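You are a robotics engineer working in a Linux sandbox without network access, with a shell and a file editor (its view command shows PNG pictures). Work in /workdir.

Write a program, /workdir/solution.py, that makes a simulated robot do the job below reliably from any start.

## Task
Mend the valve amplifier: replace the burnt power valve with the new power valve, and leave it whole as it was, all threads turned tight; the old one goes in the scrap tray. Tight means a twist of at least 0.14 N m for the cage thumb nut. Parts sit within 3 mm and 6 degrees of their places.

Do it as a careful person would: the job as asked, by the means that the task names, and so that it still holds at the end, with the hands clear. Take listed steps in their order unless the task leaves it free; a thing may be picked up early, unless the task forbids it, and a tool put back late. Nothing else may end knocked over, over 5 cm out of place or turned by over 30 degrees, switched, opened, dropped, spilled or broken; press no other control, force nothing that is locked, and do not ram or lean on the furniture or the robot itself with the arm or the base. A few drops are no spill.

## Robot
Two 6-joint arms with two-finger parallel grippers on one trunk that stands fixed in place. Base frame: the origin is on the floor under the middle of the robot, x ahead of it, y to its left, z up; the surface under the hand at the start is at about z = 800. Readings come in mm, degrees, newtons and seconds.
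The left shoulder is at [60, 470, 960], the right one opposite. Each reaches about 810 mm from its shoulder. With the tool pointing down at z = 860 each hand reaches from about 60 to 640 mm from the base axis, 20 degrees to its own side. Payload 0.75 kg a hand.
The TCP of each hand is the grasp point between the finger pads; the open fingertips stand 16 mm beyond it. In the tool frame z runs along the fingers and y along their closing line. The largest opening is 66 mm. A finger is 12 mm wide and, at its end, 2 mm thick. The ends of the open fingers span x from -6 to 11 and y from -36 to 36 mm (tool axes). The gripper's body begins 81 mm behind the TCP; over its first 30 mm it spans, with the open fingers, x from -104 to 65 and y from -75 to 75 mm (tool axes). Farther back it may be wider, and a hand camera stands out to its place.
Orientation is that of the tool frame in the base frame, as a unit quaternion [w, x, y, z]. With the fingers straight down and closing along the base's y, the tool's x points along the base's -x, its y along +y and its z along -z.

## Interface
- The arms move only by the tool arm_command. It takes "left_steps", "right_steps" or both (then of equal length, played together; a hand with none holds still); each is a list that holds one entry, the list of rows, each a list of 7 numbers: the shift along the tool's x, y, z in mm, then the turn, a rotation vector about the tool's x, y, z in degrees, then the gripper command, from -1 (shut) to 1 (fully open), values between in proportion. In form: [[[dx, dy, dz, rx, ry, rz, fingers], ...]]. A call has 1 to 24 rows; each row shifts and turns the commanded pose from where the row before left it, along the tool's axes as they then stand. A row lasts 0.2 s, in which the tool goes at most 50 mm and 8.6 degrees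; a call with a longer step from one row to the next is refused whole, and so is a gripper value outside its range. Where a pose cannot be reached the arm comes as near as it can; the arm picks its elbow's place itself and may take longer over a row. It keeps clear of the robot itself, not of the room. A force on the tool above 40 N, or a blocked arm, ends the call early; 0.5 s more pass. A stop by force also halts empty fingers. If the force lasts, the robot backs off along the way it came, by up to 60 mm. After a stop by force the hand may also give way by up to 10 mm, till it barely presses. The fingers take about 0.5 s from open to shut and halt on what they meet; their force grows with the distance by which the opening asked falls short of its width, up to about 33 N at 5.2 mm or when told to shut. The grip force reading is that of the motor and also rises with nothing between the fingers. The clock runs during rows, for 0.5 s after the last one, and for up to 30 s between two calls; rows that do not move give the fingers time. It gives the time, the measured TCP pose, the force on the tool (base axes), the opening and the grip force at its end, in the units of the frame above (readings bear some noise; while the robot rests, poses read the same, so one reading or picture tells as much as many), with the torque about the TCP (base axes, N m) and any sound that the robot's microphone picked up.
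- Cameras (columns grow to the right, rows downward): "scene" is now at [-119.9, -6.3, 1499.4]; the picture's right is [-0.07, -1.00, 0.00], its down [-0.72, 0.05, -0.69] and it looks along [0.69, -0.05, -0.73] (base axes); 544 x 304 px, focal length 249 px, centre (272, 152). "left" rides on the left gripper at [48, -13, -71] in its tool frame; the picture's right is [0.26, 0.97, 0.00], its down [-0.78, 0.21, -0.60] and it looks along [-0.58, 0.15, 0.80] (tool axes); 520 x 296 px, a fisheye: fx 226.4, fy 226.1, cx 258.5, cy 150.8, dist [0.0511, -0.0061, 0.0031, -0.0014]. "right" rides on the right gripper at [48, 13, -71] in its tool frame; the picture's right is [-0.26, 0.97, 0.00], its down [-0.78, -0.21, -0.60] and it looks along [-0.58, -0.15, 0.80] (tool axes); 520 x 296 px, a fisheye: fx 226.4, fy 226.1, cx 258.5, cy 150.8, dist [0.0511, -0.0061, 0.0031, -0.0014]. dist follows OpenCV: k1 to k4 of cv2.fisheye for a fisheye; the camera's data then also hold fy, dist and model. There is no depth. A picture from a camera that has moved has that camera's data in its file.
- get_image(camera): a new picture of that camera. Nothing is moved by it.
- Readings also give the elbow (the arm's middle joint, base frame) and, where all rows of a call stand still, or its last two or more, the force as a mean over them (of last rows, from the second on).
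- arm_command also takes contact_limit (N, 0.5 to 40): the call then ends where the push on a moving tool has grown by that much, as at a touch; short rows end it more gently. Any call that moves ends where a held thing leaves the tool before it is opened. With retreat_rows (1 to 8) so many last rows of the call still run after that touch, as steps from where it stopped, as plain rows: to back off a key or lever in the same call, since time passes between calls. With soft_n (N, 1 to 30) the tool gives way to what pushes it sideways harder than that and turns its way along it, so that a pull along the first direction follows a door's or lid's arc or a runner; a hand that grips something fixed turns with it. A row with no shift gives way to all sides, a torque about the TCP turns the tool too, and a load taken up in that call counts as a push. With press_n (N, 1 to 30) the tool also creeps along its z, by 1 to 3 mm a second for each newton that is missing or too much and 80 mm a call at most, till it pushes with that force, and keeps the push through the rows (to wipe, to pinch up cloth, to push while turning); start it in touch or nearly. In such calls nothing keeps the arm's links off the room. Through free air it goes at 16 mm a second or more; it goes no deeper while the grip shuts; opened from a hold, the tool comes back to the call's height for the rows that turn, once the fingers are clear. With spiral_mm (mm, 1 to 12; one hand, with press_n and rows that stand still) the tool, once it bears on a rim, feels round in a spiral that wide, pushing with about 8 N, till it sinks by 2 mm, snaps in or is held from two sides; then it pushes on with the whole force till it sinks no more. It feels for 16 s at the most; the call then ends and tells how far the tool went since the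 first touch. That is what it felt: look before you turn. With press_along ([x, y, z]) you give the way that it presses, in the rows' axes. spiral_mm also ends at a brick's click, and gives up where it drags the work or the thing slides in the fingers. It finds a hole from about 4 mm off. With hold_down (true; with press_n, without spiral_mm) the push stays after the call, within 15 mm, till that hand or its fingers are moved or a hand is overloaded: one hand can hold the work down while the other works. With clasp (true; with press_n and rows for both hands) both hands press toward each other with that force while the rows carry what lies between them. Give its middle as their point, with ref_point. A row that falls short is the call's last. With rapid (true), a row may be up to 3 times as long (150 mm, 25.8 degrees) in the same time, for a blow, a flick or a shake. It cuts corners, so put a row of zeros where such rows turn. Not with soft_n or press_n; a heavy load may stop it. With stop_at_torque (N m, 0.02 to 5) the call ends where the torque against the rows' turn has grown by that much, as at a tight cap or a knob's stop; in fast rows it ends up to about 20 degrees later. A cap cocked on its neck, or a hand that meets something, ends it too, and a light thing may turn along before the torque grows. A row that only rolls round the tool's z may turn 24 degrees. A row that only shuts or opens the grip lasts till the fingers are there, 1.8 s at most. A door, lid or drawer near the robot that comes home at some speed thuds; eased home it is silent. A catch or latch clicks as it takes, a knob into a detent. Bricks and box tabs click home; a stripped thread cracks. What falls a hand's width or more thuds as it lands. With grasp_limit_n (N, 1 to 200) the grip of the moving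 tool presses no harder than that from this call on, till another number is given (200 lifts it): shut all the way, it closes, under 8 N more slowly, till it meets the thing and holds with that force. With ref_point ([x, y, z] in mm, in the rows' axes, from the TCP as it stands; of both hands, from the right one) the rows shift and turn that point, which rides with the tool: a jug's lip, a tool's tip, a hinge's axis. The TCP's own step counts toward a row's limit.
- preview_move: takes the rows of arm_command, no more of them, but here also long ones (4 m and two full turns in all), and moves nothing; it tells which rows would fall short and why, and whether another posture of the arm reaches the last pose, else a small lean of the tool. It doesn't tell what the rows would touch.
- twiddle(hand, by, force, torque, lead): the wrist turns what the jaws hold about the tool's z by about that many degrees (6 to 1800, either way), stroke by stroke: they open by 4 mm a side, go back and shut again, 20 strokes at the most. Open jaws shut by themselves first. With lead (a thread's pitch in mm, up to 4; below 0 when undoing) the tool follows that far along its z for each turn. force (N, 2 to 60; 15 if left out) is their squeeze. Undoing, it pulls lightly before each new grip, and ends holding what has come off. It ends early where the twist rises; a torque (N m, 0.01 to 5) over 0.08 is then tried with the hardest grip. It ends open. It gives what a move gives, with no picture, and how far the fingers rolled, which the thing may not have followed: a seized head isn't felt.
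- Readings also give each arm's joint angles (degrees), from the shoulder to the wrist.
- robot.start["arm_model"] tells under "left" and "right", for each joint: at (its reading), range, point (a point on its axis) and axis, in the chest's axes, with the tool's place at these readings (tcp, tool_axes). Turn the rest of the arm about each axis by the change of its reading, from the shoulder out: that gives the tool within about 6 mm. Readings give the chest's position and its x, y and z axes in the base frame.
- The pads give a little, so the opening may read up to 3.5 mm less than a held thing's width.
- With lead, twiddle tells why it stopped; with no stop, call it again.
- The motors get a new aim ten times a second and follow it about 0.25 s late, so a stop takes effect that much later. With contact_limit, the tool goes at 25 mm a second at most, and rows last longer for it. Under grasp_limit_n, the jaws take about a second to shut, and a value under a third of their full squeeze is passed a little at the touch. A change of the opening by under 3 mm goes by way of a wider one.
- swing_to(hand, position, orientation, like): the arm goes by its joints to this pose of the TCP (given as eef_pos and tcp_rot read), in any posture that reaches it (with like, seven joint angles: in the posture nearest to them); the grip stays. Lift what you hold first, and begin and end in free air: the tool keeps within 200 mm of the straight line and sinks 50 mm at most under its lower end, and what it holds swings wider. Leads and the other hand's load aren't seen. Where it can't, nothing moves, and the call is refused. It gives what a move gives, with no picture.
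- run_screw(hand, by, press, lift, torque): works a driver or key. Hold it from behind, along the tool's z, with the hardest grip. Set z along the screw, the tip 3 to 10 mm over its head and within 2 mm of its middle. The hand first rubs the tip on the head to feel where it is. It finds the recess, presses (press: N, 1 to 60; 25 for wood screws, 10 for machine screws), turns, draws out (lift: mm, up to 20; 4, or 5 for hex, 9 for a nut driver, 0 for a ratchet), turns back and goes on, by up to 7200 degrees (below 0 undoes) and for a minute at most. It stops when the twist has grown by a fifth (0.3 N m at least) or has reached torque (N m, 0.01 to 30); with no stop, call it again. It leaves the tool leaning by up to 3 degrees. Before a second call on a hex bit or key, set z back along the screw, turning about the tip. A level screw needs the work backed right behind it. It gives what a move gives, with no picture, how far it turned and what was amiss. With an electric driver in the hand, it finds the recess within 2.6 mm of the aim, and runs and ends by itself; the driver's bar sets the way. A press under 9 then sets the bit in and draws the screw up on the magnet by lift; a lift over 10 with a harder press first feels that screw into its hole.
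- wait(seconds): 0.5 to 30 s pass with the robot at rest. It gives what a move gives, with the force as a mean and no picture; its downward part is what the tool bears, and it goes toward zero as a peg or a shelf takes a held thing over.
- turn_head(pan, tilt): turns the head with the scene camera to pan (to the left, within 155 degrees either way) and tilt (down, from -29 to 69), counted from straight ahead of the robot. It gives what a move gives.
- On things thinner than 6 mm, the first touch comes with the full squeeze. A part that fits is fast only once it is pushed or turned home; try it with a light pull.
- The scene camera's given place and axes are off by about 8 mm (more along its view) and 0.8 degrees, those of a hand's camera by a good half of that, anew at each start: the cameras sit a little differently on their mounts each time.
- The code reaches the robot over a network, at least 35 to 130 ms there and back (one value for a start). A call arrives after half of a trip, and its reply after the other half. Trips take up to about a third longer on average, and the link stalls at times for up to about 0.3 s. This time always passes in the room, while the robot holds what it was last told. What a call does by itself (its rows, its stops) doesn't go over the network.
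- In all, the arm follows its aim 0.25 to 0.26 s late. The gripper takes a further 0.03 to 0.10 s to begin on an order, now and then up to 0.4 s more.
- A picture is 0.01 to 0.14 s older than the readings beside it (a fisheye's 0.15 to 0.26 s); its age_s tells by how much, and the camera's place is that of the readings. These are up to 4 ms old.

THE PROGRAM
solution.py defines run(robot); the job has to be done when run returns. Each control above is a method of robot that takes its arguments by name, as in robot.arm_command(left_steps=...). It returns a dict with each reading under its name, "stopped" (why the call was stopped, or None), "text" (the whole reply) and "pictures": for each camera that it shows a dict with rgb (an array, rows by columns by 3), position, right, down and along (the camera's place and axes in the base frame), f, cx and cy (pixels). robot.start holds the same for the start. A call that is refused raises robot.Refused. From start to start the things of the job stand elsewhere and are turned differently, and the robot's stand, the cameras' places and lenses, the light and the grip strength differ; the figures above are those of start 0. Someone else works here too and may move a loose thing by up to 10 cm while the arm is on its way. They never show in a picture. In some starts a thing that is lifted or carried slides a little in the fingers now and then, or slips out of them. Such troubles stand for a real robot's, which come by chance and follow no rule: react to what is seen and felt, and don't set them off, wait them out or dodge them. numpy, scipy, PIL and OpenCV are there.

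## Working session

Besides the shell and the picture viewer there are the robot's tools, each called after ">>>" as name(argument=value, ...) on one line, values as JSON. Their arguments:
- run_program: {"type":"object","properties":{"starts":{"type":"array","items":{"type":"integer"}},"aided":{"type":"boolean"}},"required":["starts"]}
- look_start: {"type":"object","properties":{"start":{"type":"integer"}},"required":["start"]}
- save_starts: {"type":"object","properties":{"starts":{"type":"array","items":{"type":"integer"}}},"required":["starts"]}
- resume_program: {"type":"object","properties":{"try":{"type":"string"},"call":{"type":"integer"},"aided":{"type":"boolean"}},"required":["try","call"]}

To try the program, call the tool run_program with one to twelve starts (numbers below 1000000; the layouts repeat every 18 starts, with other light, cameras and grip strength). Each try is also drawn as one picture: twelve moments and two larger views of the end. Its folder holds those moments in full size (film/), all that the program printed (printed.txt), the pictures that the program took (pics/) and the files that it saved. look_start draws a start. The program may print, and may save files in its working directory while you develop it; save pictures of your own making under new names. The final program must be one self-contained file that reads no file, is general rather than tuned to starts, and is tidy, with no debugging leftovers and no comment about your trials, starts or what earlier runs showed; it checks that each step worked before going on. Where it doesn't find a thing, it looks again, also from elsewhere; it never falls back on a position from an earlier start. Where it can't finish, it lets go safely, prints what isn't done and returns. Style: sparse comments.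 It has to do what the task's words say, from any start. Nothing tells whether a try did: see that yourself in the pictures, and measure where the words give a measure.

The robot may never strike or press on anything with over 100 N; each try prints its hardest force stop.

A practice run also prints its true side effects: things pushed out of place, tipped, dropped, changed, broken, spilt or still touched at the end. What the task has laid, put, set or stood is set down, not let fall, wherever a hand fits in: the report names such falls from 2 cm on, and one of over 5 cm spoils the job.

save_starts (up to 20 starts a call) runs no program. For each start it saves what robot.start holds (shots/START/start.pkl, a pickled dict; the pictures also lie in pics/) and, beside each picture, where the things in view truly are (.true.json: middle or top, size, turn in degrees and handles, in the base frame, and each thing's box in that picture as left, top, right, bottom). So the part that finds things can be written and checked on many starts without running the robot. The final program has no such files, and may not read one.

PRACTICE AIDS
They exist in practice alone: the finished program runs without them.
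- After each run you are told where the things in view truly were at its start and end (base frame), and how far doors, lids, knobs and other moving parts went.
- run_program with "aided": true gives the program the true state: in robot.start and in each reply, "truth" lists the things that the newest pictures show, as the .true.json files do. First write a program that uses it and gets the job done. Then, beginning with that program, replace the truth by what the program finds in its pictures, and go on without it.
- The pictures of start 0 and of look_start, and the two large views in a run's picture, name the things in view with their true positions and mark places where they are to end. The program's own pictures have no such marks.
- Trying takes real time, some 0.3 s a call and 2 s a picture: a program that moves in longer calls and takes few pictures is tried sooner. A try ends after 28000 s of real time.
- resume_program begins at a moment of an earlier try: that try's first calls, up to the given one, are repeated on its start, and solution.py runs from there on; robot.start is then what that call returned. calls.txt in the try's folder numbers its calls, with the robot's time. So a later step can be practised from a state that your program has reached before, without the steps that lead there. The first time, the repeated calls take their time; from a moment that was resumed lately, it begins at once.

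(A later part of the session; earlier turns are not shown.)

```bash
cd /workdir && cat src/a_base.py src/b_cam.py src/c_fit.py
```

```text
import copy
import itertools
from collections import namedtuple
from functools import partial

import cv2
import numpy as np
from scipy import ndimage
from scipy.linalg import block_diag
from scipy.spatial import ConvexHull
from scipy.spatial.transform import Rotation

SIDES = ("left", "right")
DOWN = np.diag([-1.0, 1.0, -1.0])
EX, EY, EZ = np.eye(3)


def unit(v):
    return np.asarray(v, float) / np.linalg.norm(v)


def rot(axis, degrees):
    return Rotation.from_rotvec(unit(axis) * np.radians(degrees)).as_matrix()


def exp(w):
    return cv2.Rodrigues(np.asarray(w, float))[0]


def log(R):
    return Rotation.from_matrix(R).as_rotvec()


def angle(R):
    return np.degrees(np.linalg.norm(log(R)))


def pose(p=(0, 0, 0), R=None):
    T = np.eye(4)
    T[:3, 3] = p
    if R is not None:
        T[:3, :3] = R
    return T


def spin(degrees, axis=EZ):
    return pose(R=rot(axis, degrees))


def raised(T, mm):
    return pose(EZ * mm) @ T


def backed(T, mm):
    return T @ pose(EZ * -mm)


def inv(T):
    return pose(-T[:3, :3].T @ T[:3, 3], T[:3, :3].T)


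def apply(T, points):
    return np.asarray(points, float) @ T[:3, :3].T + T[:3, 3]


def blend(A, B, t):
    return pose(A[:3, 3] + t * (B[:3, 3] - A[:3, 3]), A[:3, :3] @ exp(t * log(A[:3, :3].T @ B[:3, :3])))


def wrap(a):
    return (np.asarray(a) + 180.0) % 360.0 - 180.0


class Kinematics:
    """A yaw joint, two pitch joints and a ball wrist; angles in degrees."""

    UPPER, OFFSET, FORE, TOOL = 300.0, 60.0, 300.0, 199.7

    def __init__(self, model, chest):
        used = [0, 1, 3, 4, 5, 6]
        self.shoulder = np.array(model["point"][1]) + chest
        self.sign = np.sign(model["axis"][0][2])
        self.low, self.high = np.array(model["range"])[used].T

    def frames(self, q):
        s = self.sign
        R1 = exp(EZ * np.radians(s * q[0]))
        R2 = R1 @ exp(EY * np.radians(q[1]))
        R3 = R2 @ exp(EY * np.radians(q[2]))
        R4 = R3 @ exp(EZ * np.radians(s * q[3]))
        R5 = R4 @ exp(EY * np.radians(q[4]))
        R6 = R5 @ exp(EZ * np.radians(s * q[5]))
        elbow = self.shoulder + R2 @ [self.OFFSET, 0, self.UPPER]
        wrist = elbow + R3[:, 2] * self.FORE
        points = np.array([self.shoulder, self.shoulder, elbow, wrist, wrist, wrist])
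        axes = np.array([s * EZ, R1[:, 1], R1[:, 1], s * R3[:, 2], R4[:, 1], s * R5[:, 2]])
        return pose(wrist + R6[:, 2] * self.TOOL, R6), points, axes

    def forward(self, q):
        return self.frames(q)[0]

    def jacobian(self, q):
        T, points, axes = self.frames(q)
        return np.vstack([np.cross(axes, T[:3, 3] - points).T, axes.T])

    def inverse(self, T, near=None):
        """The joint angles for T, in the wrist posture of near; None if out of reach."""
        s = self.sign
        w = T[:3, 3] - T[:3, 2] * self.TOOL - self.shoulder
        upper, d = np.hypot(self.UPPER, self.OFFSET), np.linalg.norm(w)
        c = (d * d - upper ** 2 - self.FORE ** 2) / (2 * upper * self.FORE)
        if abs(c) >= 1:
            return None
        bend, skew = np.arccos(c), np.arctan2(self.OFFSET, self.UPPER)
        yaw = np.arctan2(w[1], w[0])
        pitch = np.arctan2(np.hypot(w[0], w[1]), w[2]) - np.arctan2(self.FORE * np.sin(bend), upper + self.FORE * c) - skew
        M = (exp(EZ * yaw) @ exp(EY * (pitch + bend + skew))).T @ T[:3, :3]
        a, b, c = np.degrees([np.arctan2(M[1, 2], M[0, 2]), np.arccos(np.clip(M[2, 2], -1, 1)), np.arctan2(M[2, 1], -M[2, 0])])
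        first = np.degrees([s * yaw, pitch, bend + skew])
        q, flipped = np.r_[first, s * a, b, s * c], np.r_[first, wrap(s * a + 180), -b, wrap(s * c + 180)]
        if near is None:
            return q
        for option in (q, flipped):
            option[3:] = near[3:] + wrap(option[3:] - near[3:])
        return min((q, flipped), key=lambda option: np.abs(option - near)[3:].sum())

    def margin(self, q):
        """Degrees left to the nearest joint limit or stretched posture."""
        if q is None:
            return -99.0
        return min((q - self.low).min(), (self.high - q).min(), q[2] - 24, abs(q[4]) - 8)


class View:
    """A picture with its lens; T is the camera's pose (x right, y down, z along)."""

    def __init__(self, picture):
        self.rgb = picture["rgb"].astype(np.float32)
        self.f = np.array([picture["f"], picture.get("fy", picture["f"])])
        self.c = np.array([picture["cx"], picture["cy"]])
        self.dist = np.array(picture["dist"]) if picture.get("model") == "fisheye" else None
        axes = np.array([picture["right"], picture["down"], picture["along"]]).T
        self.T = pose(picture["position"], Rotation.from_matrix(axes).as_matrix())
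        self.size = np.array(self.rgb.shape[1::-1])
        self.smooth = cv2.GaussianBlur(self.rgb, (0, 0), 0.7)
        self.light = cv2.GaussianBlur((self.rgb / 255) ** 2.2, (0, 0), 0.6)
        self.tone = tones(self.smooth)
        wood = wood_tone(self.rgb)
        self.cast = np.float32((4.9, 0, 0) if wood is None else wood - (0, 0.3, -0.4))

    def shows(self, pixels):
        inside = ((pixels > 2) & (pixels < self.size - 3)).all(-1)
        return inside if self.dist is None else inside & (((pixels - self.c) ** 2).sum(-1) < (1.1 * self.f[0]) ** 2)

    def bend(self, theta):
        t = theta * theta
        k = self.dist
        return theta * (1 + t * (k[0] + t * (k[1] + t * (k[2] + t * k[3]))))

    def lens(self, P):
        if self.dist is None:
            return P[..., :2] / np.maximum(P[..., 2:], 1e-6) * self.f + self.c
        r = np.hypot(P[..., 0], P[..., 1]) + 1e-9
        theta = np.arctan2(r, P[..., 2])
        scale = (self.bend(np.minimum(theta, 1.4)) + np.maximum(theta - 1.4, 0)) / r
        return P[..., :2] * scale[..., None] * self.f + self.c

    def project(self, points):
        return self.lens(apply(inv(self.T), points))

    def rays(self, pixels):
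        m = (np.asarray(pixels, float) - self.c) / self.f
        r = np.linalg.norm(m, axis=-1, keepdims=True) + 1e-9
        if self.dist is None:
            theta = np.arctan(r)
        else:
            grid = np.linspace(0, 1.45, 400)
            theta = np.interp(r, self.bend(grid), grid)
        return np.concatenate([m / r * np.sin(theta), np.cos(theta)], -1) @ self.T[:3, :3].T

    def on_plane(self, pixels, z):
        d = self.rays(pixels)
        return self.T[:3, 3] + d * ((z - self.T[2, 3]) / np.minimum(d[..., 2:], -1e-3))


# Surface colours as bounds on (log brightness, log red/green, log blue/green), with bare wood at (0, 0.3, -0.4).
COLOURS = {
    "blue": ((-1.5, -1.2, 0.02), (0.3, -0.14, 0.7)),
    "cream": ((-0.9, -0.08, -0.36), (1.0, 0.16, 0.0)),
    "wood": ((-0.9, 0.17, -0.62), (0.6, 0.5, -0.22)),
    "dark": ((-4.0, -0.1, -0.28), (-0.55, 0.22, 0.3)),
    "grey": ((-2.0, -0.1, -0.3), (1.0, 0.19, 0.2)),
    "brass": ((-1.1, 0.08, -1.5), (0.7, 0.5, -0.55)),
    "red": ((-2.2, 0.62, -0.52), (0.2, 2.0, 0.3)),
    "maroon": ((-2.2, 0.48, -0.4), (-0.5, 0.9, 0.1)),
    "smoke": ((-3.0, 0.1, -0.4), (-0.7, 0.36, 0.1)),
    "white": ((-0.1, -0.05, -0.2), (1.0, 0.14, 0.2)),
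}
NAMES = list(COLOURS)
SOFTNESS = np.array([0.2, 0.07, 0.07], np.float32)


def tones(rgb):
    l = np.log(rgb + 12.0)
    return np.stack([l[..., 1], l[..., 0] - l[..., 1], l[..., 2] - l[..., 1]], -1)


def likeness(tone, low, high):
    excess = np.maximum(np.maximum(low - tone, tone - high), 0) / SOFTNESS
    return np.exp(-0.5 * (excess ** 2).sum(-1))


def wood_tone(rgb):
    """The tone of the bench, which fills most of any picture taken downward."""
    t = tones(cv2.blur(rgb, (3, 3))[::2, ::2]).reshape(-1, 3)
    t = t[(t[:, 0] > 4.1) & (t[:, 0] < 5.45) & (t[:, 1] - t[:, 2] > 0.38) & (t[:, 1] < 0.6) & (t[:, 2] > -0.85)]
    return np.median(t, 0) if len(t) > 300 else None


class Solid:
    """The convex hull of some points, grown by a radius."""

    def __init__(self, points, colour, radius=0.0, weight=1.0):
        self.points, self.colour, self.radius, self.weight = np.array(points, float), colour, radius, weight
        planes = ConvexHull(self.points).equations
        self.planes = planes[np.unique(planes.round(4), axis=0, return_index=True)[1]]

    def at(self, T):
        other = copy.copy(self)
        other.points, other.planes = apply(T, self.points), self.planes @ inv(T)
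        return other

    def hit(self, eye, rays):
        gap = self.planes[:, :3] @ eye + self.planes[:, 3] - 0.6 * self.radius
        slope = rays @ self.planes[:, :3].T
        t = -gap / np.where(slope == 0, 1e-12, slope)
        near, far = np.where(slope < 0, t, 0).max(1), np.where(slope >= 0, t, np.inf).min(1)
        return np.where(near < far, near, np.inf)

    def outline(self, eye, step):
        """Points of the silhouette, about step radians apart, and their outward normals."""
        d = self.points - eye
        face = self.planes[np.argmax(self.planes[:, :3] @ eye + self.planes[:, 3]), :3]
        depth = -d @ face
        if depth.min() < 0.5:
            return np.zeros((0, 3)), np.zeros((0, 3))
        across = np.linalg.svd(face[None])[2][1:]
        a = d[ConvexHull(d @ across.T / depth[:, None]).vertices]
        b = np.roll(a, -1, 0)
        normals = np.cross(a, b)
        arcs = np.arctan2(np.linalg.norm(normals, axis=1), (a * b).sum(1))
        normals /= np.linalg.norm(normals, axis=1, keepdims=True) + 1e-12
        normals *= -np.sign((normals @ d.mean(0)).sum())
        ends = np.cumsum(arcs)
        s = np.arange(step / 2, ends[-1], step)
        k = np.searchsorted(ends, s)
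        before, after = s - ends[k] + arcs[k], ends[k] - s
        wa, wb = np.sin(after) / np.linalg.norm(a[k], axis=1), np.sin(before) / np.linalg.norm(b[k], axis=1)
        P = (a[k] * wa[:, None] + b[k] * wb[:, None]) / (wa + wb)[:, None]
        sharp = (normals * np.roll(normals, 1, 0)).sum(1) < 0.8
        keep = ~(sharp[k] & (before < 0.007)) & ~(np.roll(sharp, -1)[k] & (after < 0.007))
        return (eye + P + self.radius * normals[k])[keep], normals[k][keep]


def box(x, y, z, colour=None, radius=0.0, weight=1.0):
    spans = [(a + radius, b - radius) for a, b in (x, y, z)]
    return Solid(list(itertools.product(*spans)), colour, radius, weight)


def ring(r, z, x=0.0, y=0.0, n=24):
    a = np.arange(n) * 2 * np.pi / n
    return np.c_[x + r * np.cos(a), y + r * np.sin(a), np.full(n, float(z))]


def drum(r, z, colour=None, x=0.0, y=0.0, weight=1.0, n=24):
    return Solid(np.vstack([ring(r, h, x, y, n) for h in z]), colour, 0.0, weight)


def dome(r, z, colour, weight=1.0):
    rings = [ring(r * np.cos(t), z[1] - r + r * np.sin(t), n=16) for t in (0, 0.4, 0.8, 1.15, 1.45)]
    return Solid(np.vstack([ring(r, z[0], n=16)] + rings), colour, 0.0, weight)


def shell(solids, step):
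    """Points all over the solids' surfaces."""
    points = [s.points for s in solids]
    for s in solids:
        for corners in s.points[ConvexHull(s.points).simplices]:
            n = int(np.ptp(corners, axis=0).max() / step * 1.5) + 1
            points.append(np.array([(i, j, n - i - j) for i in range(n + 1) for j in range(n + 1 - i)]) @ corners / n)
    points = np.vstack(points)
    first = np.unique((points / step).round(), axis=0, return_index=True)[1]
    return points[np.union1d(first, np.arange(sum(len(s.points) for s in solids)))]


def placed(solids, T):
    return [s.at(T) for s in solids]


def sample(image, pixels):
    flat = pixels.reshape(len(pixels), -1, 2).astype(np.float32)
    return cv2.remap(image, flat, None, cv2.INTER_LINEAR, borderMode=cv2.BORDER_REPLICATE).reshape(pixels.shape[:-1] + image.shape[2:])


Edges = namedtuple("Edges", "points normals inner outer weight owner")


def visible_edges(view, solids, others, spacing=4.0):
    """Silhouette points of the solids that nothing hides, with the colours on their two sides."""
    eye, pixel = view.T[:3, 3], 1 / view.f[0]
    found = [s.outline(eye, spacing * pixel) if s.weight else (np.zeros((0, 3)),) * 2 for s in solids]
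    P, N = (np.vstack(part) for part in zip(*found))
    owner = np.repeat(np.arange(len(solids)), [len(p) for p, _ in found])
    keep = view.shows(view.project(P))
    P, N, owner = P[keep], N[keep], owner[keep]
    distance = np.linalg.norm(P - eye, axis=1)
    rays = (P - eye) / distance[:, None]
    everything, index = solids + others, np.arange(len(P))
    probes = np.vstack([rays - 2 * pixel * N, rays + 2.5 * pixel * N])
    depth = np.array([s.hit(eye, probes) for s in everything]).reshape(len(everything), 2, len(P))
    depth[owner, 0, index] = np.minimum(depth[owner, 0, index], distance) - 0.3
    depth[owner, 1, index] = np.inf
    colours = np.array([NAMES.index(s.colour) if s.colour else -1 for s in everything])
    behind = depth[:, 1].min(0)
    inner, outer = colours[owner], np.where(np.isfinite(behind), colours[depth[:, 1].argmin(0)], -1)
    keep = (depth[:, 0].argmin(0) == owner) & (behind > distance - 6) & (inner != outer)
    weight = np.array([s.weight for s in solids])[owner]
    return Edges(*(a[keep] for a in (P, N, inner, outer, weight, owner)))


def profiles_3d(view, edges, steps):
    reach = np.linalg.norm(edges.points - view.T[:3, 3], axis=1) / view.f[0]
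    return edges.points[:, None] + edges.normals[:, None] * (reach[:, None] * steps)[..., None]


def fits_colours(edges, inside, outside):
    low, high = (np.array([c[i] for c in COLOURS.values()], np.float32)[:, None] for i in (0, 1))
    own, spilt = (likeness(tone, low[edges.inner], high[edges.inner]) for tone in (inside, outside))
    behind, through = (likeness(tone, low[edges.outer], high[edges.outer]) for tone in (outside, inside))
    score = own * (1 - 0.85 * spilt) * np.where(edges.outer[:, None] < 0, 0.7, np.maximum(behind, 0.25))
    # Against the mat an edge shows even in deep shade.
    return np.maximum(score, 0.6 * (edges.outer[:, None] == NAMES.index("blue")) * behind * (1 - through))


def find_edges(view, edges, span):
    """How many pixels outward each edge really lies, and how well it shows."""
    steps = np.arange(-span - 2.5, span + 2.6, 0.5)
    pixels = view.project(profiles_3d(view, edges, steps))
    colour = sample(view.smooth, pixels)
    tone = tones(colour) - view.cast
    change = np.linalg.norm(colour[:, 6:-4] - colour[:, 4:-6], axis=2)
    level = colour[:, 5:-5].sum(2) / 3 + 25
    peak = np.zeros(change.shape, bool)
    peak[:, 1:-1] = (change[:, 1:-1] >= change[:, :-2]) & (change[:, 1:-1] > change[:, 2:])
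    quality = peak * fits_colours(edges, tone[:, :-10], tone[:, 10:]) * np.clip(change / level / 0.12, 0, 1) ** 2
    quality *= view.shows(pixels[:, 5:-5])
    k = np.argmax(quality * np.sqrt(change) * np.exp(-0.5 * (steps[5:-5] / span) ** 2), 1)
    i = np.arange(len(k))
    light = sample(view.light, pixels[i[:, None], k[:, None] + np.arange(11)])
    rise = np.diff(light, axis=1)
    slope = np.maximum((rise * rise[:, 3:7].sum(1, keepdims=True)).sum(2), 0) + 1e-12
    slope = np.maximum(slope - 0.5 * slope.max(1, keepdims=True), 0)
    return steps[5:-5][k] + slope @ np.arange(-2.25, 2.3, 0.5) / slope.sum(1), quality[i, k]


def twist(x, pivot):
    R = exp(x[3:])
    return pose(pivot + x[:3] - R @ pivot, R)


def edge_rows(view, edges, pivot):
    scale = view.f[0] / np.linalg.norm(edges.points - view.T[:3, 3], axis=1)
    return np.c_[edges.normals, np.cross(edges.points - pivot, edges.normals)] * scale[:, None]


def spread(mm, degrees, R=np.eye(3)):
    """A covariance of small moves, given along the axes R."""
    B = np.kron(np.eye(2), R) * np.r_[np.broadcast_to(mm, 3), np.radians(np.broadcast_to(degrees, 3))]
    return B @ B.T


Fit = namedtuple("Fit", "T share count total cov")


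def fit(scenes, solids, T0, pivot, prior, spans=(8, 5, 3, 2.5), start=None):
    """Moves the solids from the pose T0 onto their edges in the scenes, each a view with the other solids in it."""
    stiffness = np.linalg.inv(prior)
    D = np.eye(4) if start is None else start @ inv(T0)
    x = np.r_[apply(D, pivot) - pivot, log(D[:3, :3])]
    for span in spans:
        body = placed(solids, twist(x, pivot) @ T0)
        rows = []
        for view, others in scenes:
            edges = visible_edges(view, body, others)
            if len(edges.points):
                rows.append(np.c_[edge_rows(view, edges, pivot + x[:3]), np.array(find_edges(view, edges, span)).T, edges.weight])
        if not rows:
            return Fit(T0, 0.0, 0, 0, prior)
        rows = np.vstack(rows)
        J, offset, quality, weight = rows[:, :6], rows[:, 6], rows[:, 7], rows[:, 8]
        step = np.zeros(6)
        for width in np.geomspace(span, max(0.5, span / 6), 6):
            w = weight * quality / (1 + ((offset - J @ step) / width) ** 2) ** 2 / max(1.0, span / 3) ** 2
            H = J.T @ (J * w[:, None]) + stiffness
            step = np.linalg.solve(H, J.T @ (w * offset) - stiffness @ x)
        x = np.r_[x[:3] + step[:3], log(exp(step[3:]) @ exp(x[3:]))]
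    good = (np.abs(offset - J @ step) < 1.0) & (quality > 0.2)
    return Fit(twist(x, pivot) @ T0, np.average(good, weights=weight), int(good.sum()), len(good), np.linalg.inv(H))


def best_move(view, solids, others, moves, pivot, gap=2.5, spacing=8.0):
    """Of many small moves about the pivot, the one that best lays the solids' edges on their colours."""
    edges = visible_edges(view, solids, others, spacing)
    if len(edges.points) < 6:
        return np.eye(4), 0.0
    scores = []
    for chunk in np.array_split(moves, len(moves) // 1000 + 1):
        turn = view.T[:3, :3].T @ Rotation.from_rotvec(chunk[:, 3:]).as_matrix()
        shift = apply(inv(view.T), pivot + chunk[:, :3])
        points = profiles_3d(view, edges, np.array([-gap, gap])) - pivot
        inside, outside = (view.lens(np.einsum("kij,nj->nki", turn, points[:, s]) + shift) for s in (0, 1))
        score = fits_colours(edges, *(sample(view.tone, p) - view.cast for p in (inside, outside)))
        scores.append(edges.weight @ (score * view.shows(inside)) / (edges.weight.sum() + 2))
    scores = np.concatenate(scores)
    return twist(moves[scores.argmax()], pivot), scores.max()


def resemblance(view, solids, others):
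    """How well the picture's colours fill the solids, and how little the first one's colour spills round it."""
    corners, eye = view.project(np.vstack([s.points for s in solids])), view.T[:3, 3]
    low, high = corners.min(0), corners.max(0)
    rim = 0.15 * np.ptp(view.project(solids[0].points), axis=0).max() + 2
    pixels = np.stack(np.meshgrid(*np.linspace(low - rim, high + rim, 48).T), -1).reshape(-1, 2)
    rays, tone = view.rays(pixels), sample(view.tone, pixels[:, None])[:, 0] - view.cast
    depth = np.array([s.hit(eye, rays) for s in solids])
    owner = np.where(np.isfinite(depth.min(0)), depth.argmin(0), -1)
    clear = view.shows(pixels)
    for other in others:
        front = other.hit(eye, rays)
        clear &= ~np.where(owner < 0, np.isfinite(front) & (other.colour == solids[0].colour), front < depth.min(0) - 8)
    fill = [likeness(tone, *np.float32(COLOURS[s.colour])) for s in solids]
    own = clear & (owner == 0)
    spilt = fill[0][clear & (owner < 0)].sum()
    score = fill[0][own].sum() / (own.sum() + spilt + 0.3 * (~clear & (owner == 0)).sum() + 1)
    rest = [fill[k][clear & (owner == k)] for k in range(1, len(solids))]
    return score * (sum(part.sum() for part in rest) + 4) / (sum(map(len, rest)) + 8) if rest else score ** 2


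def lattice(spans, steps, R=np.eye(3)):
    """Moves on a grid: three shifts in mm and three turns in degrees, along the axes R."""
    axes = [np.arange(-(a // b), a // b + 1) * b if a else [0.0] for a, b in zip(spans, steps)]
    grid = np.array(list(itertools.product(*axes)), float)
    return np.c_[grid[:, :3] @ R.T, np.radians(grid[:, 3:]) @ R.T]
```

```bash
cd /workdir && cat src/d_things.py src/e_arm.py
```

```text
# Sizes in mm. The bench's frame has its origin on the floor under the cage, and its y along the row of valves.
BENCH, BOARD, DECK, FOOT, SEAT = 800.0, 808.3, 852.7, 856.7, 855.2
STUDS, SOCKETS = (-88.0, 88.0), (-27.0, 27.0)
TIP, PAD = 16.4, 3.3
TIGHT = 0.24
SEARCH = [(x, y, BOARD) for x, y in ((-10, -220), (160, -180), (-90, -60), (-80, 90), (0, 200), (170, 0), (170, 160), (30, -380))]
OFFSETS = [(0, 0), (0, 0), (1.5, 0), (-1.5, 0), (0, 1.5), (0, -1.5), (2, 2), (-2, -2), (2, -2), (-2, 2)]

GROUND = [box((-105, 115), (-270, 270), (BENCH, BOARD), "wood", weight=0),
          box((-130, 500), (-700, 700), (BENCH - 20, BENCH), weight=0)]
MAT = box((-70.3, 105.3), (-125.2, 125.2), (BOARD, BOARD + 0.5), "blue")
HOLDER = box((38, 82), (-182, -138), (BOARD, 825), "wood", weight=0)
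# The leaflet, the punch, and the odds and ends behind the board.
KEEP_OUT = [box((-95, 105), (288, 620), (BENCH, 1068)), box((135, 310), (-365, -295), (BENCH, 895)),
            box((145, 500), (-30, 400), (BENCH, 830)), box((230, 500), (-130, 400), (BENCH, 852))]
CHASSIS = [box((-45.9, 86), (-104.7, 104.7), (812.7, DECK), "cream", 2.7), box((-46.7, -45.7), (-99.9, 99.9), (814.7, 848), "dark"),
           box((46, 82.2), (3.9, 52.2), (DECK, 898.9), "dark", 6.8), box((46, 82.2), (-52.2, -3.9), (DECK, 898.9), "dark", 6.8)]
FITTINGS = [drum(16.8, (850, SEAT + 11), "cream", 0, y, n=12) for y in SOCKETS] + [drum(2, (850, 862), None, 0, y, n=4) for y in STUDS]


def fingers(opening):
    solids = []
    for s in (-1, 1):
        def side(points):
            return (np.array(points, float) + (0, opening / 2, 0)) * (1, s, 1)
        blade = [(x, y, TIP) for x in (-1.6, 8.2) for y in (0, 1.6)] + [(x, y, -53.1) for x in (-26.4, 22.7) for y in (6.8, 29.7)]
        knuckle = np.vstack([ring(9.7, y, 17.6, -49.8, 32) for y in (6.8, 25.5)])[:, [0, 2, 1]]
        slide = [(x, y, z) for x, z in ((25.3, -80), (25.3, -53), (-24, -44), (-24, -80)) for y in (5.8, 27.5)]
        solids += [Solid(side(blade), "dark"), Solid(side(knuckle), "dark", weight=0.5), Solid(side(slide), "dark", weight=0)]
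    return solids


JAWS = shell(fingers(20)[::3] + fingers(20)[2::3], 8)
PALM = shell([box((-40, 35), (-75, 75), (-140, -81)), box((-104, -30), (-26, 26), (-135, -81)),
              box((30, 66), (-25, 25), (-111, -66)), drum(35, (-200, -140), n=8)], 14)

# solids: what shows, the most telling first. hulls: the room that it takes. rests: how it can lie on a flat surface.
# turns: the turns about its z that leave it the same. grips: poses of the tool on it, each with a cost.
# width, opening and force: of the fingers that take it. rise: how far it must go up to come free.
Shape = namedtuple("Shape", "solids hulls rests turns grips width opening force rise", defaults=[[], 0, 0, 0, 0])


def grip_at(z, lean, roll=0, depth=0):
    """The tool leaning over a thing's axis, with the camera lowered for a positive lean."""
    return pose(EZ * z, rot(EZ, roll) @ rot(EY, -lean) @ DOWN) @ pose((-PAD, 0, -depth))


def frames():
    bars = []
    for z, s in itertools.product(((0, 6), (88.2, 93.9)), (-1, 1)):
        bars += [box(sorted((s * 26.2, s * 23.2)), (-52, 52), z, "dark"), box((-26.2, 26.2), sorted((s * 52, s * 49)), z, "dark")]
    return bars


AMPLIFIER = Shape(CHASSIS, CHASSIS + FITTINGS, [pose(EZ * -BOARD)], [0])
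FEET = [box((-11, 11), y, (0, 3.9), "dark") for y in ((-100, -51), (51, 100))]
CAGE = Shape(frames() + FEET, [box((-25.8, 25.8), (-51.8, 51.8), (0, 93.9), "dark")] + FEET, [pose()], [0],
             [(grip_at(84, lean, roll), abs(lean + 8) / 30) for lean in (-30, -15, 0, 15, 30) for roll in (-90, 90)], 51.1, 66, 200, 95)
NUT = Shape([drum(10.7, (4.1, 14.2), "brass")], [drum(11, (0, 14.2), "brass", n=12)], [pose()], range(0, 360, 15),
            [(pose(EZ * 21.6, DOWN), 0)], 20.6, 33, 200, 25)
VALVE = Shape([drum(14.85, (11, 29.3), "red"), drum(3.4, (0.5, 11), "dark", n=12), dome(12.8, (29.3, 78.5), "grey", 0.3)],
              [drum(15, (11, 30), n=12), drum(13.4, (30, 79), n=8), drum(3.6, (0, 11), n=6)],
              [pose(), pose((0, 0, 14.3), rot(EY, 92)) @ pose((0, 0, -39.5))], np.arange(0, 360, 7.5),
              [(grip_at(z, lean, depth=depth), abs(lean - 45) / 60 + abs(z - 50) / 25 + (depth - 6) / 12)
               for z in (42, 50, 60) for depth in (6, 11) for lean in range(-140, 141, 10)], 25.9, 35, 20, 35)
BURNT = VALVE._replace(solids=[drum(14.85, (11, 29.3), "maroon"), VALVE.solids[1], drum(12.8, (29.3, 65), "smoke", weight=0.5),
                               dome(12.8, (65, 78.5), "white", 0.5)])
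TRAY = Shape([box((-60, 60), (-45, 45), (0, 25), "red", 3)],
             [box((-60, 60), (-45, 45), (0, 4), "red")] + [box(x, (-45, 45), (0, 25), "red") for x in ((-60, -55), (55, 60))] +
             [box((-60, 60), y, (0, 25), "red") for y in ((-45, -40), (40, 45))], [pose()], [0, 180])
WHOLE = [MAT] + CHASSIS + placed(CAGE.hulls, pose(EZ * DECK)) + [s.at(pose((0, y, FOOT))) for y in STUDS for s in NUT.solids]


def find_board(view):
    """Where the board with the whole amplifier stands before the robot, or None."""
    moves, trials = lattice((50, 50, 0, 0, 0, 10), (10, 10, 1, 1, 1, 5)), []
    for x, y, yaw in itertools.product(range(300, 601, 100), range(-300, 301, 100), (-25, 0, 25)):
        T = pose((x, y, 0), rot(EZ, yaw))
        move, score = best_move(view, placed(WHOLE, T), [], moves, T[:3, 3], 2.0, 5.0)
        trials.append((score, move @ T))
    found = [fit([(view, [])], WHOLE, T, apply(T, EZ * DECK), spread((8, 8, 1), (0.3, 0.3, 5)), (4, 3, 2.5))
             for _, T in sorted(trials, key=lambda trial: -trial[0])[:5]]
    best = max(found, key=lambda f: f.count)
    return best.T if best.count > 30 and best.share > 0.45 else None


def sightings(view, shape, others, level):
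    """Where the shape may rest in a view, best first, starting from the patches of its main colour."""
    key, eye = shape.solids[0], view.T[:3, 3]
    centre, size = key.points.mean(0), np.ptp(key.points, axis=0).max() + 2 * key.radius
    mask = likeness(view.tone - view.cast, *np.float32(COLOURS[key.colour])) > 0.5
    pixels = np.argwhere(mask)[:, ::-1]
    rays = view.rays(pixels)
    for solid in others:
        if solid.colour == key.colour:
            mask[tuple(pixels[np.isfinite(solid.hit(eye, rays))].T[::-1])] = False
    _, _, stats, middles = cv2.connectedComponentsWithStats(mask.astype(np.uint8))
    found = []
    for area, pixel in zip(stats[1:, 4], middles[1:]):
        trials = []
        for rest in shape.rests:
            rest = pose(-apply(rest, centre) * (1, 1, 0)) @ rest
            height = apply(rest, centre)[2]
            point = next(p for z in (DECK, BOARD, BENCH) if level(p := view.on_plane(pixel, z + height)) >= z)
            grain = np.linalg.norm(point - eye) / view.f[0]
            if not 0.06 < area * (grain / size) ** 2 < 1.6 or area < 12 or grain > 4.5:
                continue
            upright = len(shape.turns) > 2 and abs(rest[2, 2]) > 0.99
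            step = max(2 * grain, size / 20)
            moves = lattice((0.3 * size, 0.3 * size, 0, 0, 0, 0 if upright else 7), (step, step, 1, 1, 1, 7))
            for yaw in [0] if upright else range(0, 360 // min(len(shape.turns), 2) if size > 50 else 360, 20):
                T = pose(point - EZ * height, rot(EZ, yaw)) @ rest
                move, score = best_move(view, placed(shape.solids, T), others, moves, point, 2.5, max(3, size / grain / 12))
                trials.append((score, move @ T))
        for score, T in sorted(trials, key=lambda trial: -trial[0])[:4]:
            if score > 0.15:
                T = refine([(view, others)], shape, T).T
                found.append((resemblance(view, placed(shape.solids, T), others), T))
    return sorted(found, key=lambda sighting: -sighting[0])


def refine(scenes, shape, T, mm=4.0):
    """Fits a resting thing. Only a lying one can be out of level."""
    lying = abs(T[2, 2]) < 0.7
    if lying:
        prior = spread((mm, mm, 3), (5, 5, 8))
        axis = np.r_[0, 0, 0, T[:3, 2]]
        flat = np.eye(6) - 0.99 * np.outer(axis, axis)
        prior = flat @ prior @ flat
    else:
        prior = spread((mm, mm, 0.1), (0.03, 0.03, 0.03 if len(shape.turns) > 2 else 1.5 * mm))
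    return fit(scenes, shape.solids, T, apply(T, shape.solids[0].points.mean(0)), prior, (6, 4, 3, 2.5))


class Trouble(Exception):
    """Something went wrong that is worth another try."""


class Lost(Exception):
    """The job can't be finished."""


def quaternion(R):
    return [float(v) for v in np.roll(Rotation.from_matrix(R).as_quat(), 1)]


def apart(A, B):
    return np.linalg.norm(A[:3, 3] - B[:3, 3]), angle(A[:3, :3].T @ B[:3, :3])


class Arm:
    """Moves one hand in the bench's frame, once it has learnt from its camera where the hand truly is."""

    # The doubt about what has to be learnt: the joints' zeros, the arm's stand and the camera's mount.
    DOUBT = block_diag(np.diag(np.square([1, 0.5, 0.5, 3.5, 2, 3])), spread((15, 15, 3), (0.2, 0.2, 2)), spread(5, 0.5))

    def __init__(self, robot, side):
        self.robot, self.side = robot, side
        self.kin = Kinematics(robot.start["arm_model"][side], np.array(robot.start["chest position"]))
        self.read(robot.start)
        self.nominal_mount = inv(self.kin.forward(self.q)) @ View(robot.start["pictures"][side]).T
        self.nominal_stand = np.eye(4)
        self.errors, self.cov = np.zeros(18), self.DOUBT
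        # Each joint rests at its command plus sag, less the friction band in the way that it last moved.
        self.sag, self.band = np.array([0, 0.2, 0.2, 0, 0, 0]), np.array([0.13, 1.0, 0.38, 0.17, 0.2, 0.25])
        self.command, self.jaws = self.kin.forward(self.q), 1.0
        self.home = self.kin.inverse(pose((215, np.sign(self.kin.shoulder[1]) * 370, 1120), DOWN))

    def read(self, reply):
        get = lambda name: np.array(reply[f"{self.side}_{name}"])
        T = pose(get("eef_pos"), Rotation.from_quat(np.roll(get("tcp_rot"), -1)).as_matrix())
        coarse = get("joint angles")[[0, 1, 3, 4, 5, 6]]
        fine = self.kin.inverse(T, coarse)
        self.q = coarse if fine is None or np.abs(fine - coarse).max() > 2 else fine
        self.force, self.torque, self.opening = get("wrist_force"), get("torque"), float(get("opening"))
        self.reply = reply

    def stand(self, errors):
        return twist(errors[6:12], EZ * DECK) @ self.nominal_stand

    def mount(self, errors):
        return twist(errors[12:], self.nominal_mount[:3, 3]) @ self.nominal_mount

    def place(self, q, errors=None):
        errors = self.errors if errors is None else errors
        return self.stand(errors) @ self.kin.forward(q + errors[:6])

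    @property
    def tool(self):
        return self.place(self.q)

    @property
    def out(self):
        return np.abs(self.q - self.home)[:3].max() > 5

    def joints(self, T, near=None):
        zero = self.errors[:6]
        q = self.kin.inverse(inv(self.stand(self.errors)) @ T, None if near is None else near + zero)
        return None if q is None else q - zero

    def aim(self, point, distance, R):
        """The pose of the tool, turned by R, whose camera has the point straight ahead."""
        return pose(point - R @ (self.nominal_mount[:3, 3] + distance * self.nominal_mount[:3, 2]), R)

    def swing(self, q):
        """Goes by the joints, after which the commanded pose is known exactly."""
        T = self.kin.forward(q)
        self.read(self.robot.swing_to(hand=self.side, position=T[:3, 3].tolist(), orientation=quaternion(T[:3, :3]),
                                      like=np.insert(q, 2, 0.0).tolist()))
        self.command = T

    def settle(self):
        self.read(self.robot.wait(seconds=0.5))
        if self.command is None:
            self.swing(self.q - self.sag)

    def send(self, commands, jaws=None, **options):
        """Plays commanded poses as rows."""
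        rows, at = [], self.command
        for T, grip in zip(commands, jaws or [self.jaws] * len(commands)):
            mm, degrees = apart(at, T)
            roll = mm < 1e-3 and at[:3, 2] @ T[:3, 2] > 1 - 1e-10
            count = max(1, int(np.ceil(max(mm / 48, degrees / (23 if roll else 8.3)))))
            for P in [blend(at, T, (i + 1) / count) for i in range(count)]:
                D = inv(at) @ P
                rows.append((np.r_[D[:3, 3], np.degrees(log(D[:3, :3])), grip].round(4).tolist(), P))
                at = P
        for k in range(0, len(rows), 24):
            part = rows[k:k + 24]
            self.read(self.robot.arm_command(**{self.side + "_steps": [[row for row, _ in part]]}, **options))
            self.command, self.jaws = part[-1][1], part[-1][0][6]
            if self.reply["stopped"] or "out of reach" in self.reply["text"]:
                self.command = None
                raise Trouble(f"the {self.side} hand was stopped: {self.reply['stopped'] or 'out of reach'}")

    def follow(self, path, free=True):
        """Follows joint angles, leading each joint by its friction."""
        way, last, commands = np.zeros(6), self.q, []
        for q in path:
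            way, last = np.clip(way + (q - last) / 0.06, -1, 1), q
            lead = q - self.sag + way * self.band
            commands.append(self.kin.forward(lead))
        relaxed = [self.kin.forward(last - self.sag)] if free else []
        self.send(commands + commands[-1:] + relaxed)
        if free:
            miss = np.clip(self.q - last, -1.5, 1.5)
            self.sag = self.sag + 0.6 * miss * np.abs(way)
            self.band = np.clip(self.band - 0.2 * miss * way, 0.05, 2.0)

    def line(self, goal, step=25.0):
        start, q, path = self.tool, self.q, []
        mm, degrees = apart(start, goal)
        count = max(1, int(np.ceil(max(mm / step, degrees / 6))))
        for t in np.r_[0.3, 1:count, count - 0.3, count] / count if count > 1 else (0.3, 0.7, 1):
            q = self.joints(blend(start, goal, t), q)
            if self.kin.margin(q) < min(0, self.kin.margin(self.q) - 1):
                raise Trouble(f"the {self.side} arm can't reach there")
            path.append(q)
        return path

    def move(self, goal, step=25.0, within=None):
        """Goes straight through free air, and on request corrects until it is within so many mm."""
        self.follow(self.line(goal, step))
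        for _ in range(10 if within else 0):
            if max(apart(self.tool, goal)) < within:
                break
            self.follow(self.line(goal)[-1:])

    def grip(self, opening, **options):
        self.send([self.command] * 2, [float(np.clip(opening / 33 - 1, -1, 1))] * 2, **options)

    def lean_on(self, goal, step=4.0):
        """Heads for a goal that may lie a little beyond a touch."""
        self.follow(self.line(goal, step), free=False)

    def picture(self):
        view = View(self.robot.get_image(camera=self.side)["pictures"][self.side])
        view.q, view.T, view.hand = self.q, self.tool @ self.mount(self.errors), placed(fingers(self.opening), self.tool)
        return view

    def learn(self, camera, view, solids, others, moves, least):
        """A Kalman update of the errors, where camera(errors) is the view's pose in the frame of the solids."""
        C = view.T = camera(self.errors)
        eye, J = C[:3, 3], np.zeros((6, 18))
        for i in range(18):
            D = camera(self.errors + 1e-4 * np.eye(18)[i]) @ inv(C)
            J[:, i] = np.r_[apply(D, eye) - eye, log(D[:3, :3])] / 1e-4
        S = J @ self.cov @ J.T + spread(0.1, 0.03)
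        start = best_move(view, solids, others, lattice(*moves, C[:3, :3]), eye, 3.5)[0] if moves else None
        found = fit([(view, others)], solids, np.eye(4), eye, S, (8, 8, 5, 3, 2.5) if moves else (4, 3, 2.5), start)
        if found.count < least or found.share < 0.55:
            return False
        K = self.cov @ J.T @ np.linalg.inv(S)
        self.errors = self.errors - K @ np.r_[apply(found.T, eye) - eye, log(found.T[:3, :3])]
        self.cov = self.cov - K @ (S - found.cov) @ K.T
        return True

    def learn_fingers(self, view):
        """The open fingers show where the camera sits on the hand."""
        return self.learn(self.mount, view, fingers(self.opening), [], ((10.5, 10.5, 15, 0, 0, 0), (1.5, 1.5, 3, 1, 1, 1)), 80)

    def learn_amplifier(self, view, degrees=0):
        camera = lambda errors: self.place(view.q, errors) @ self.mount(errors)
        moves = degrees and ((0, 0, 0, degrees, degrees, 0.7 * degrees), (1, 1, 1, 0.9, 0.9, 2))
        return self.learn(camera, view, WHOLE, GROUND + placed(fingers(self.opening), self.place(view.q)), moves, 120)
```

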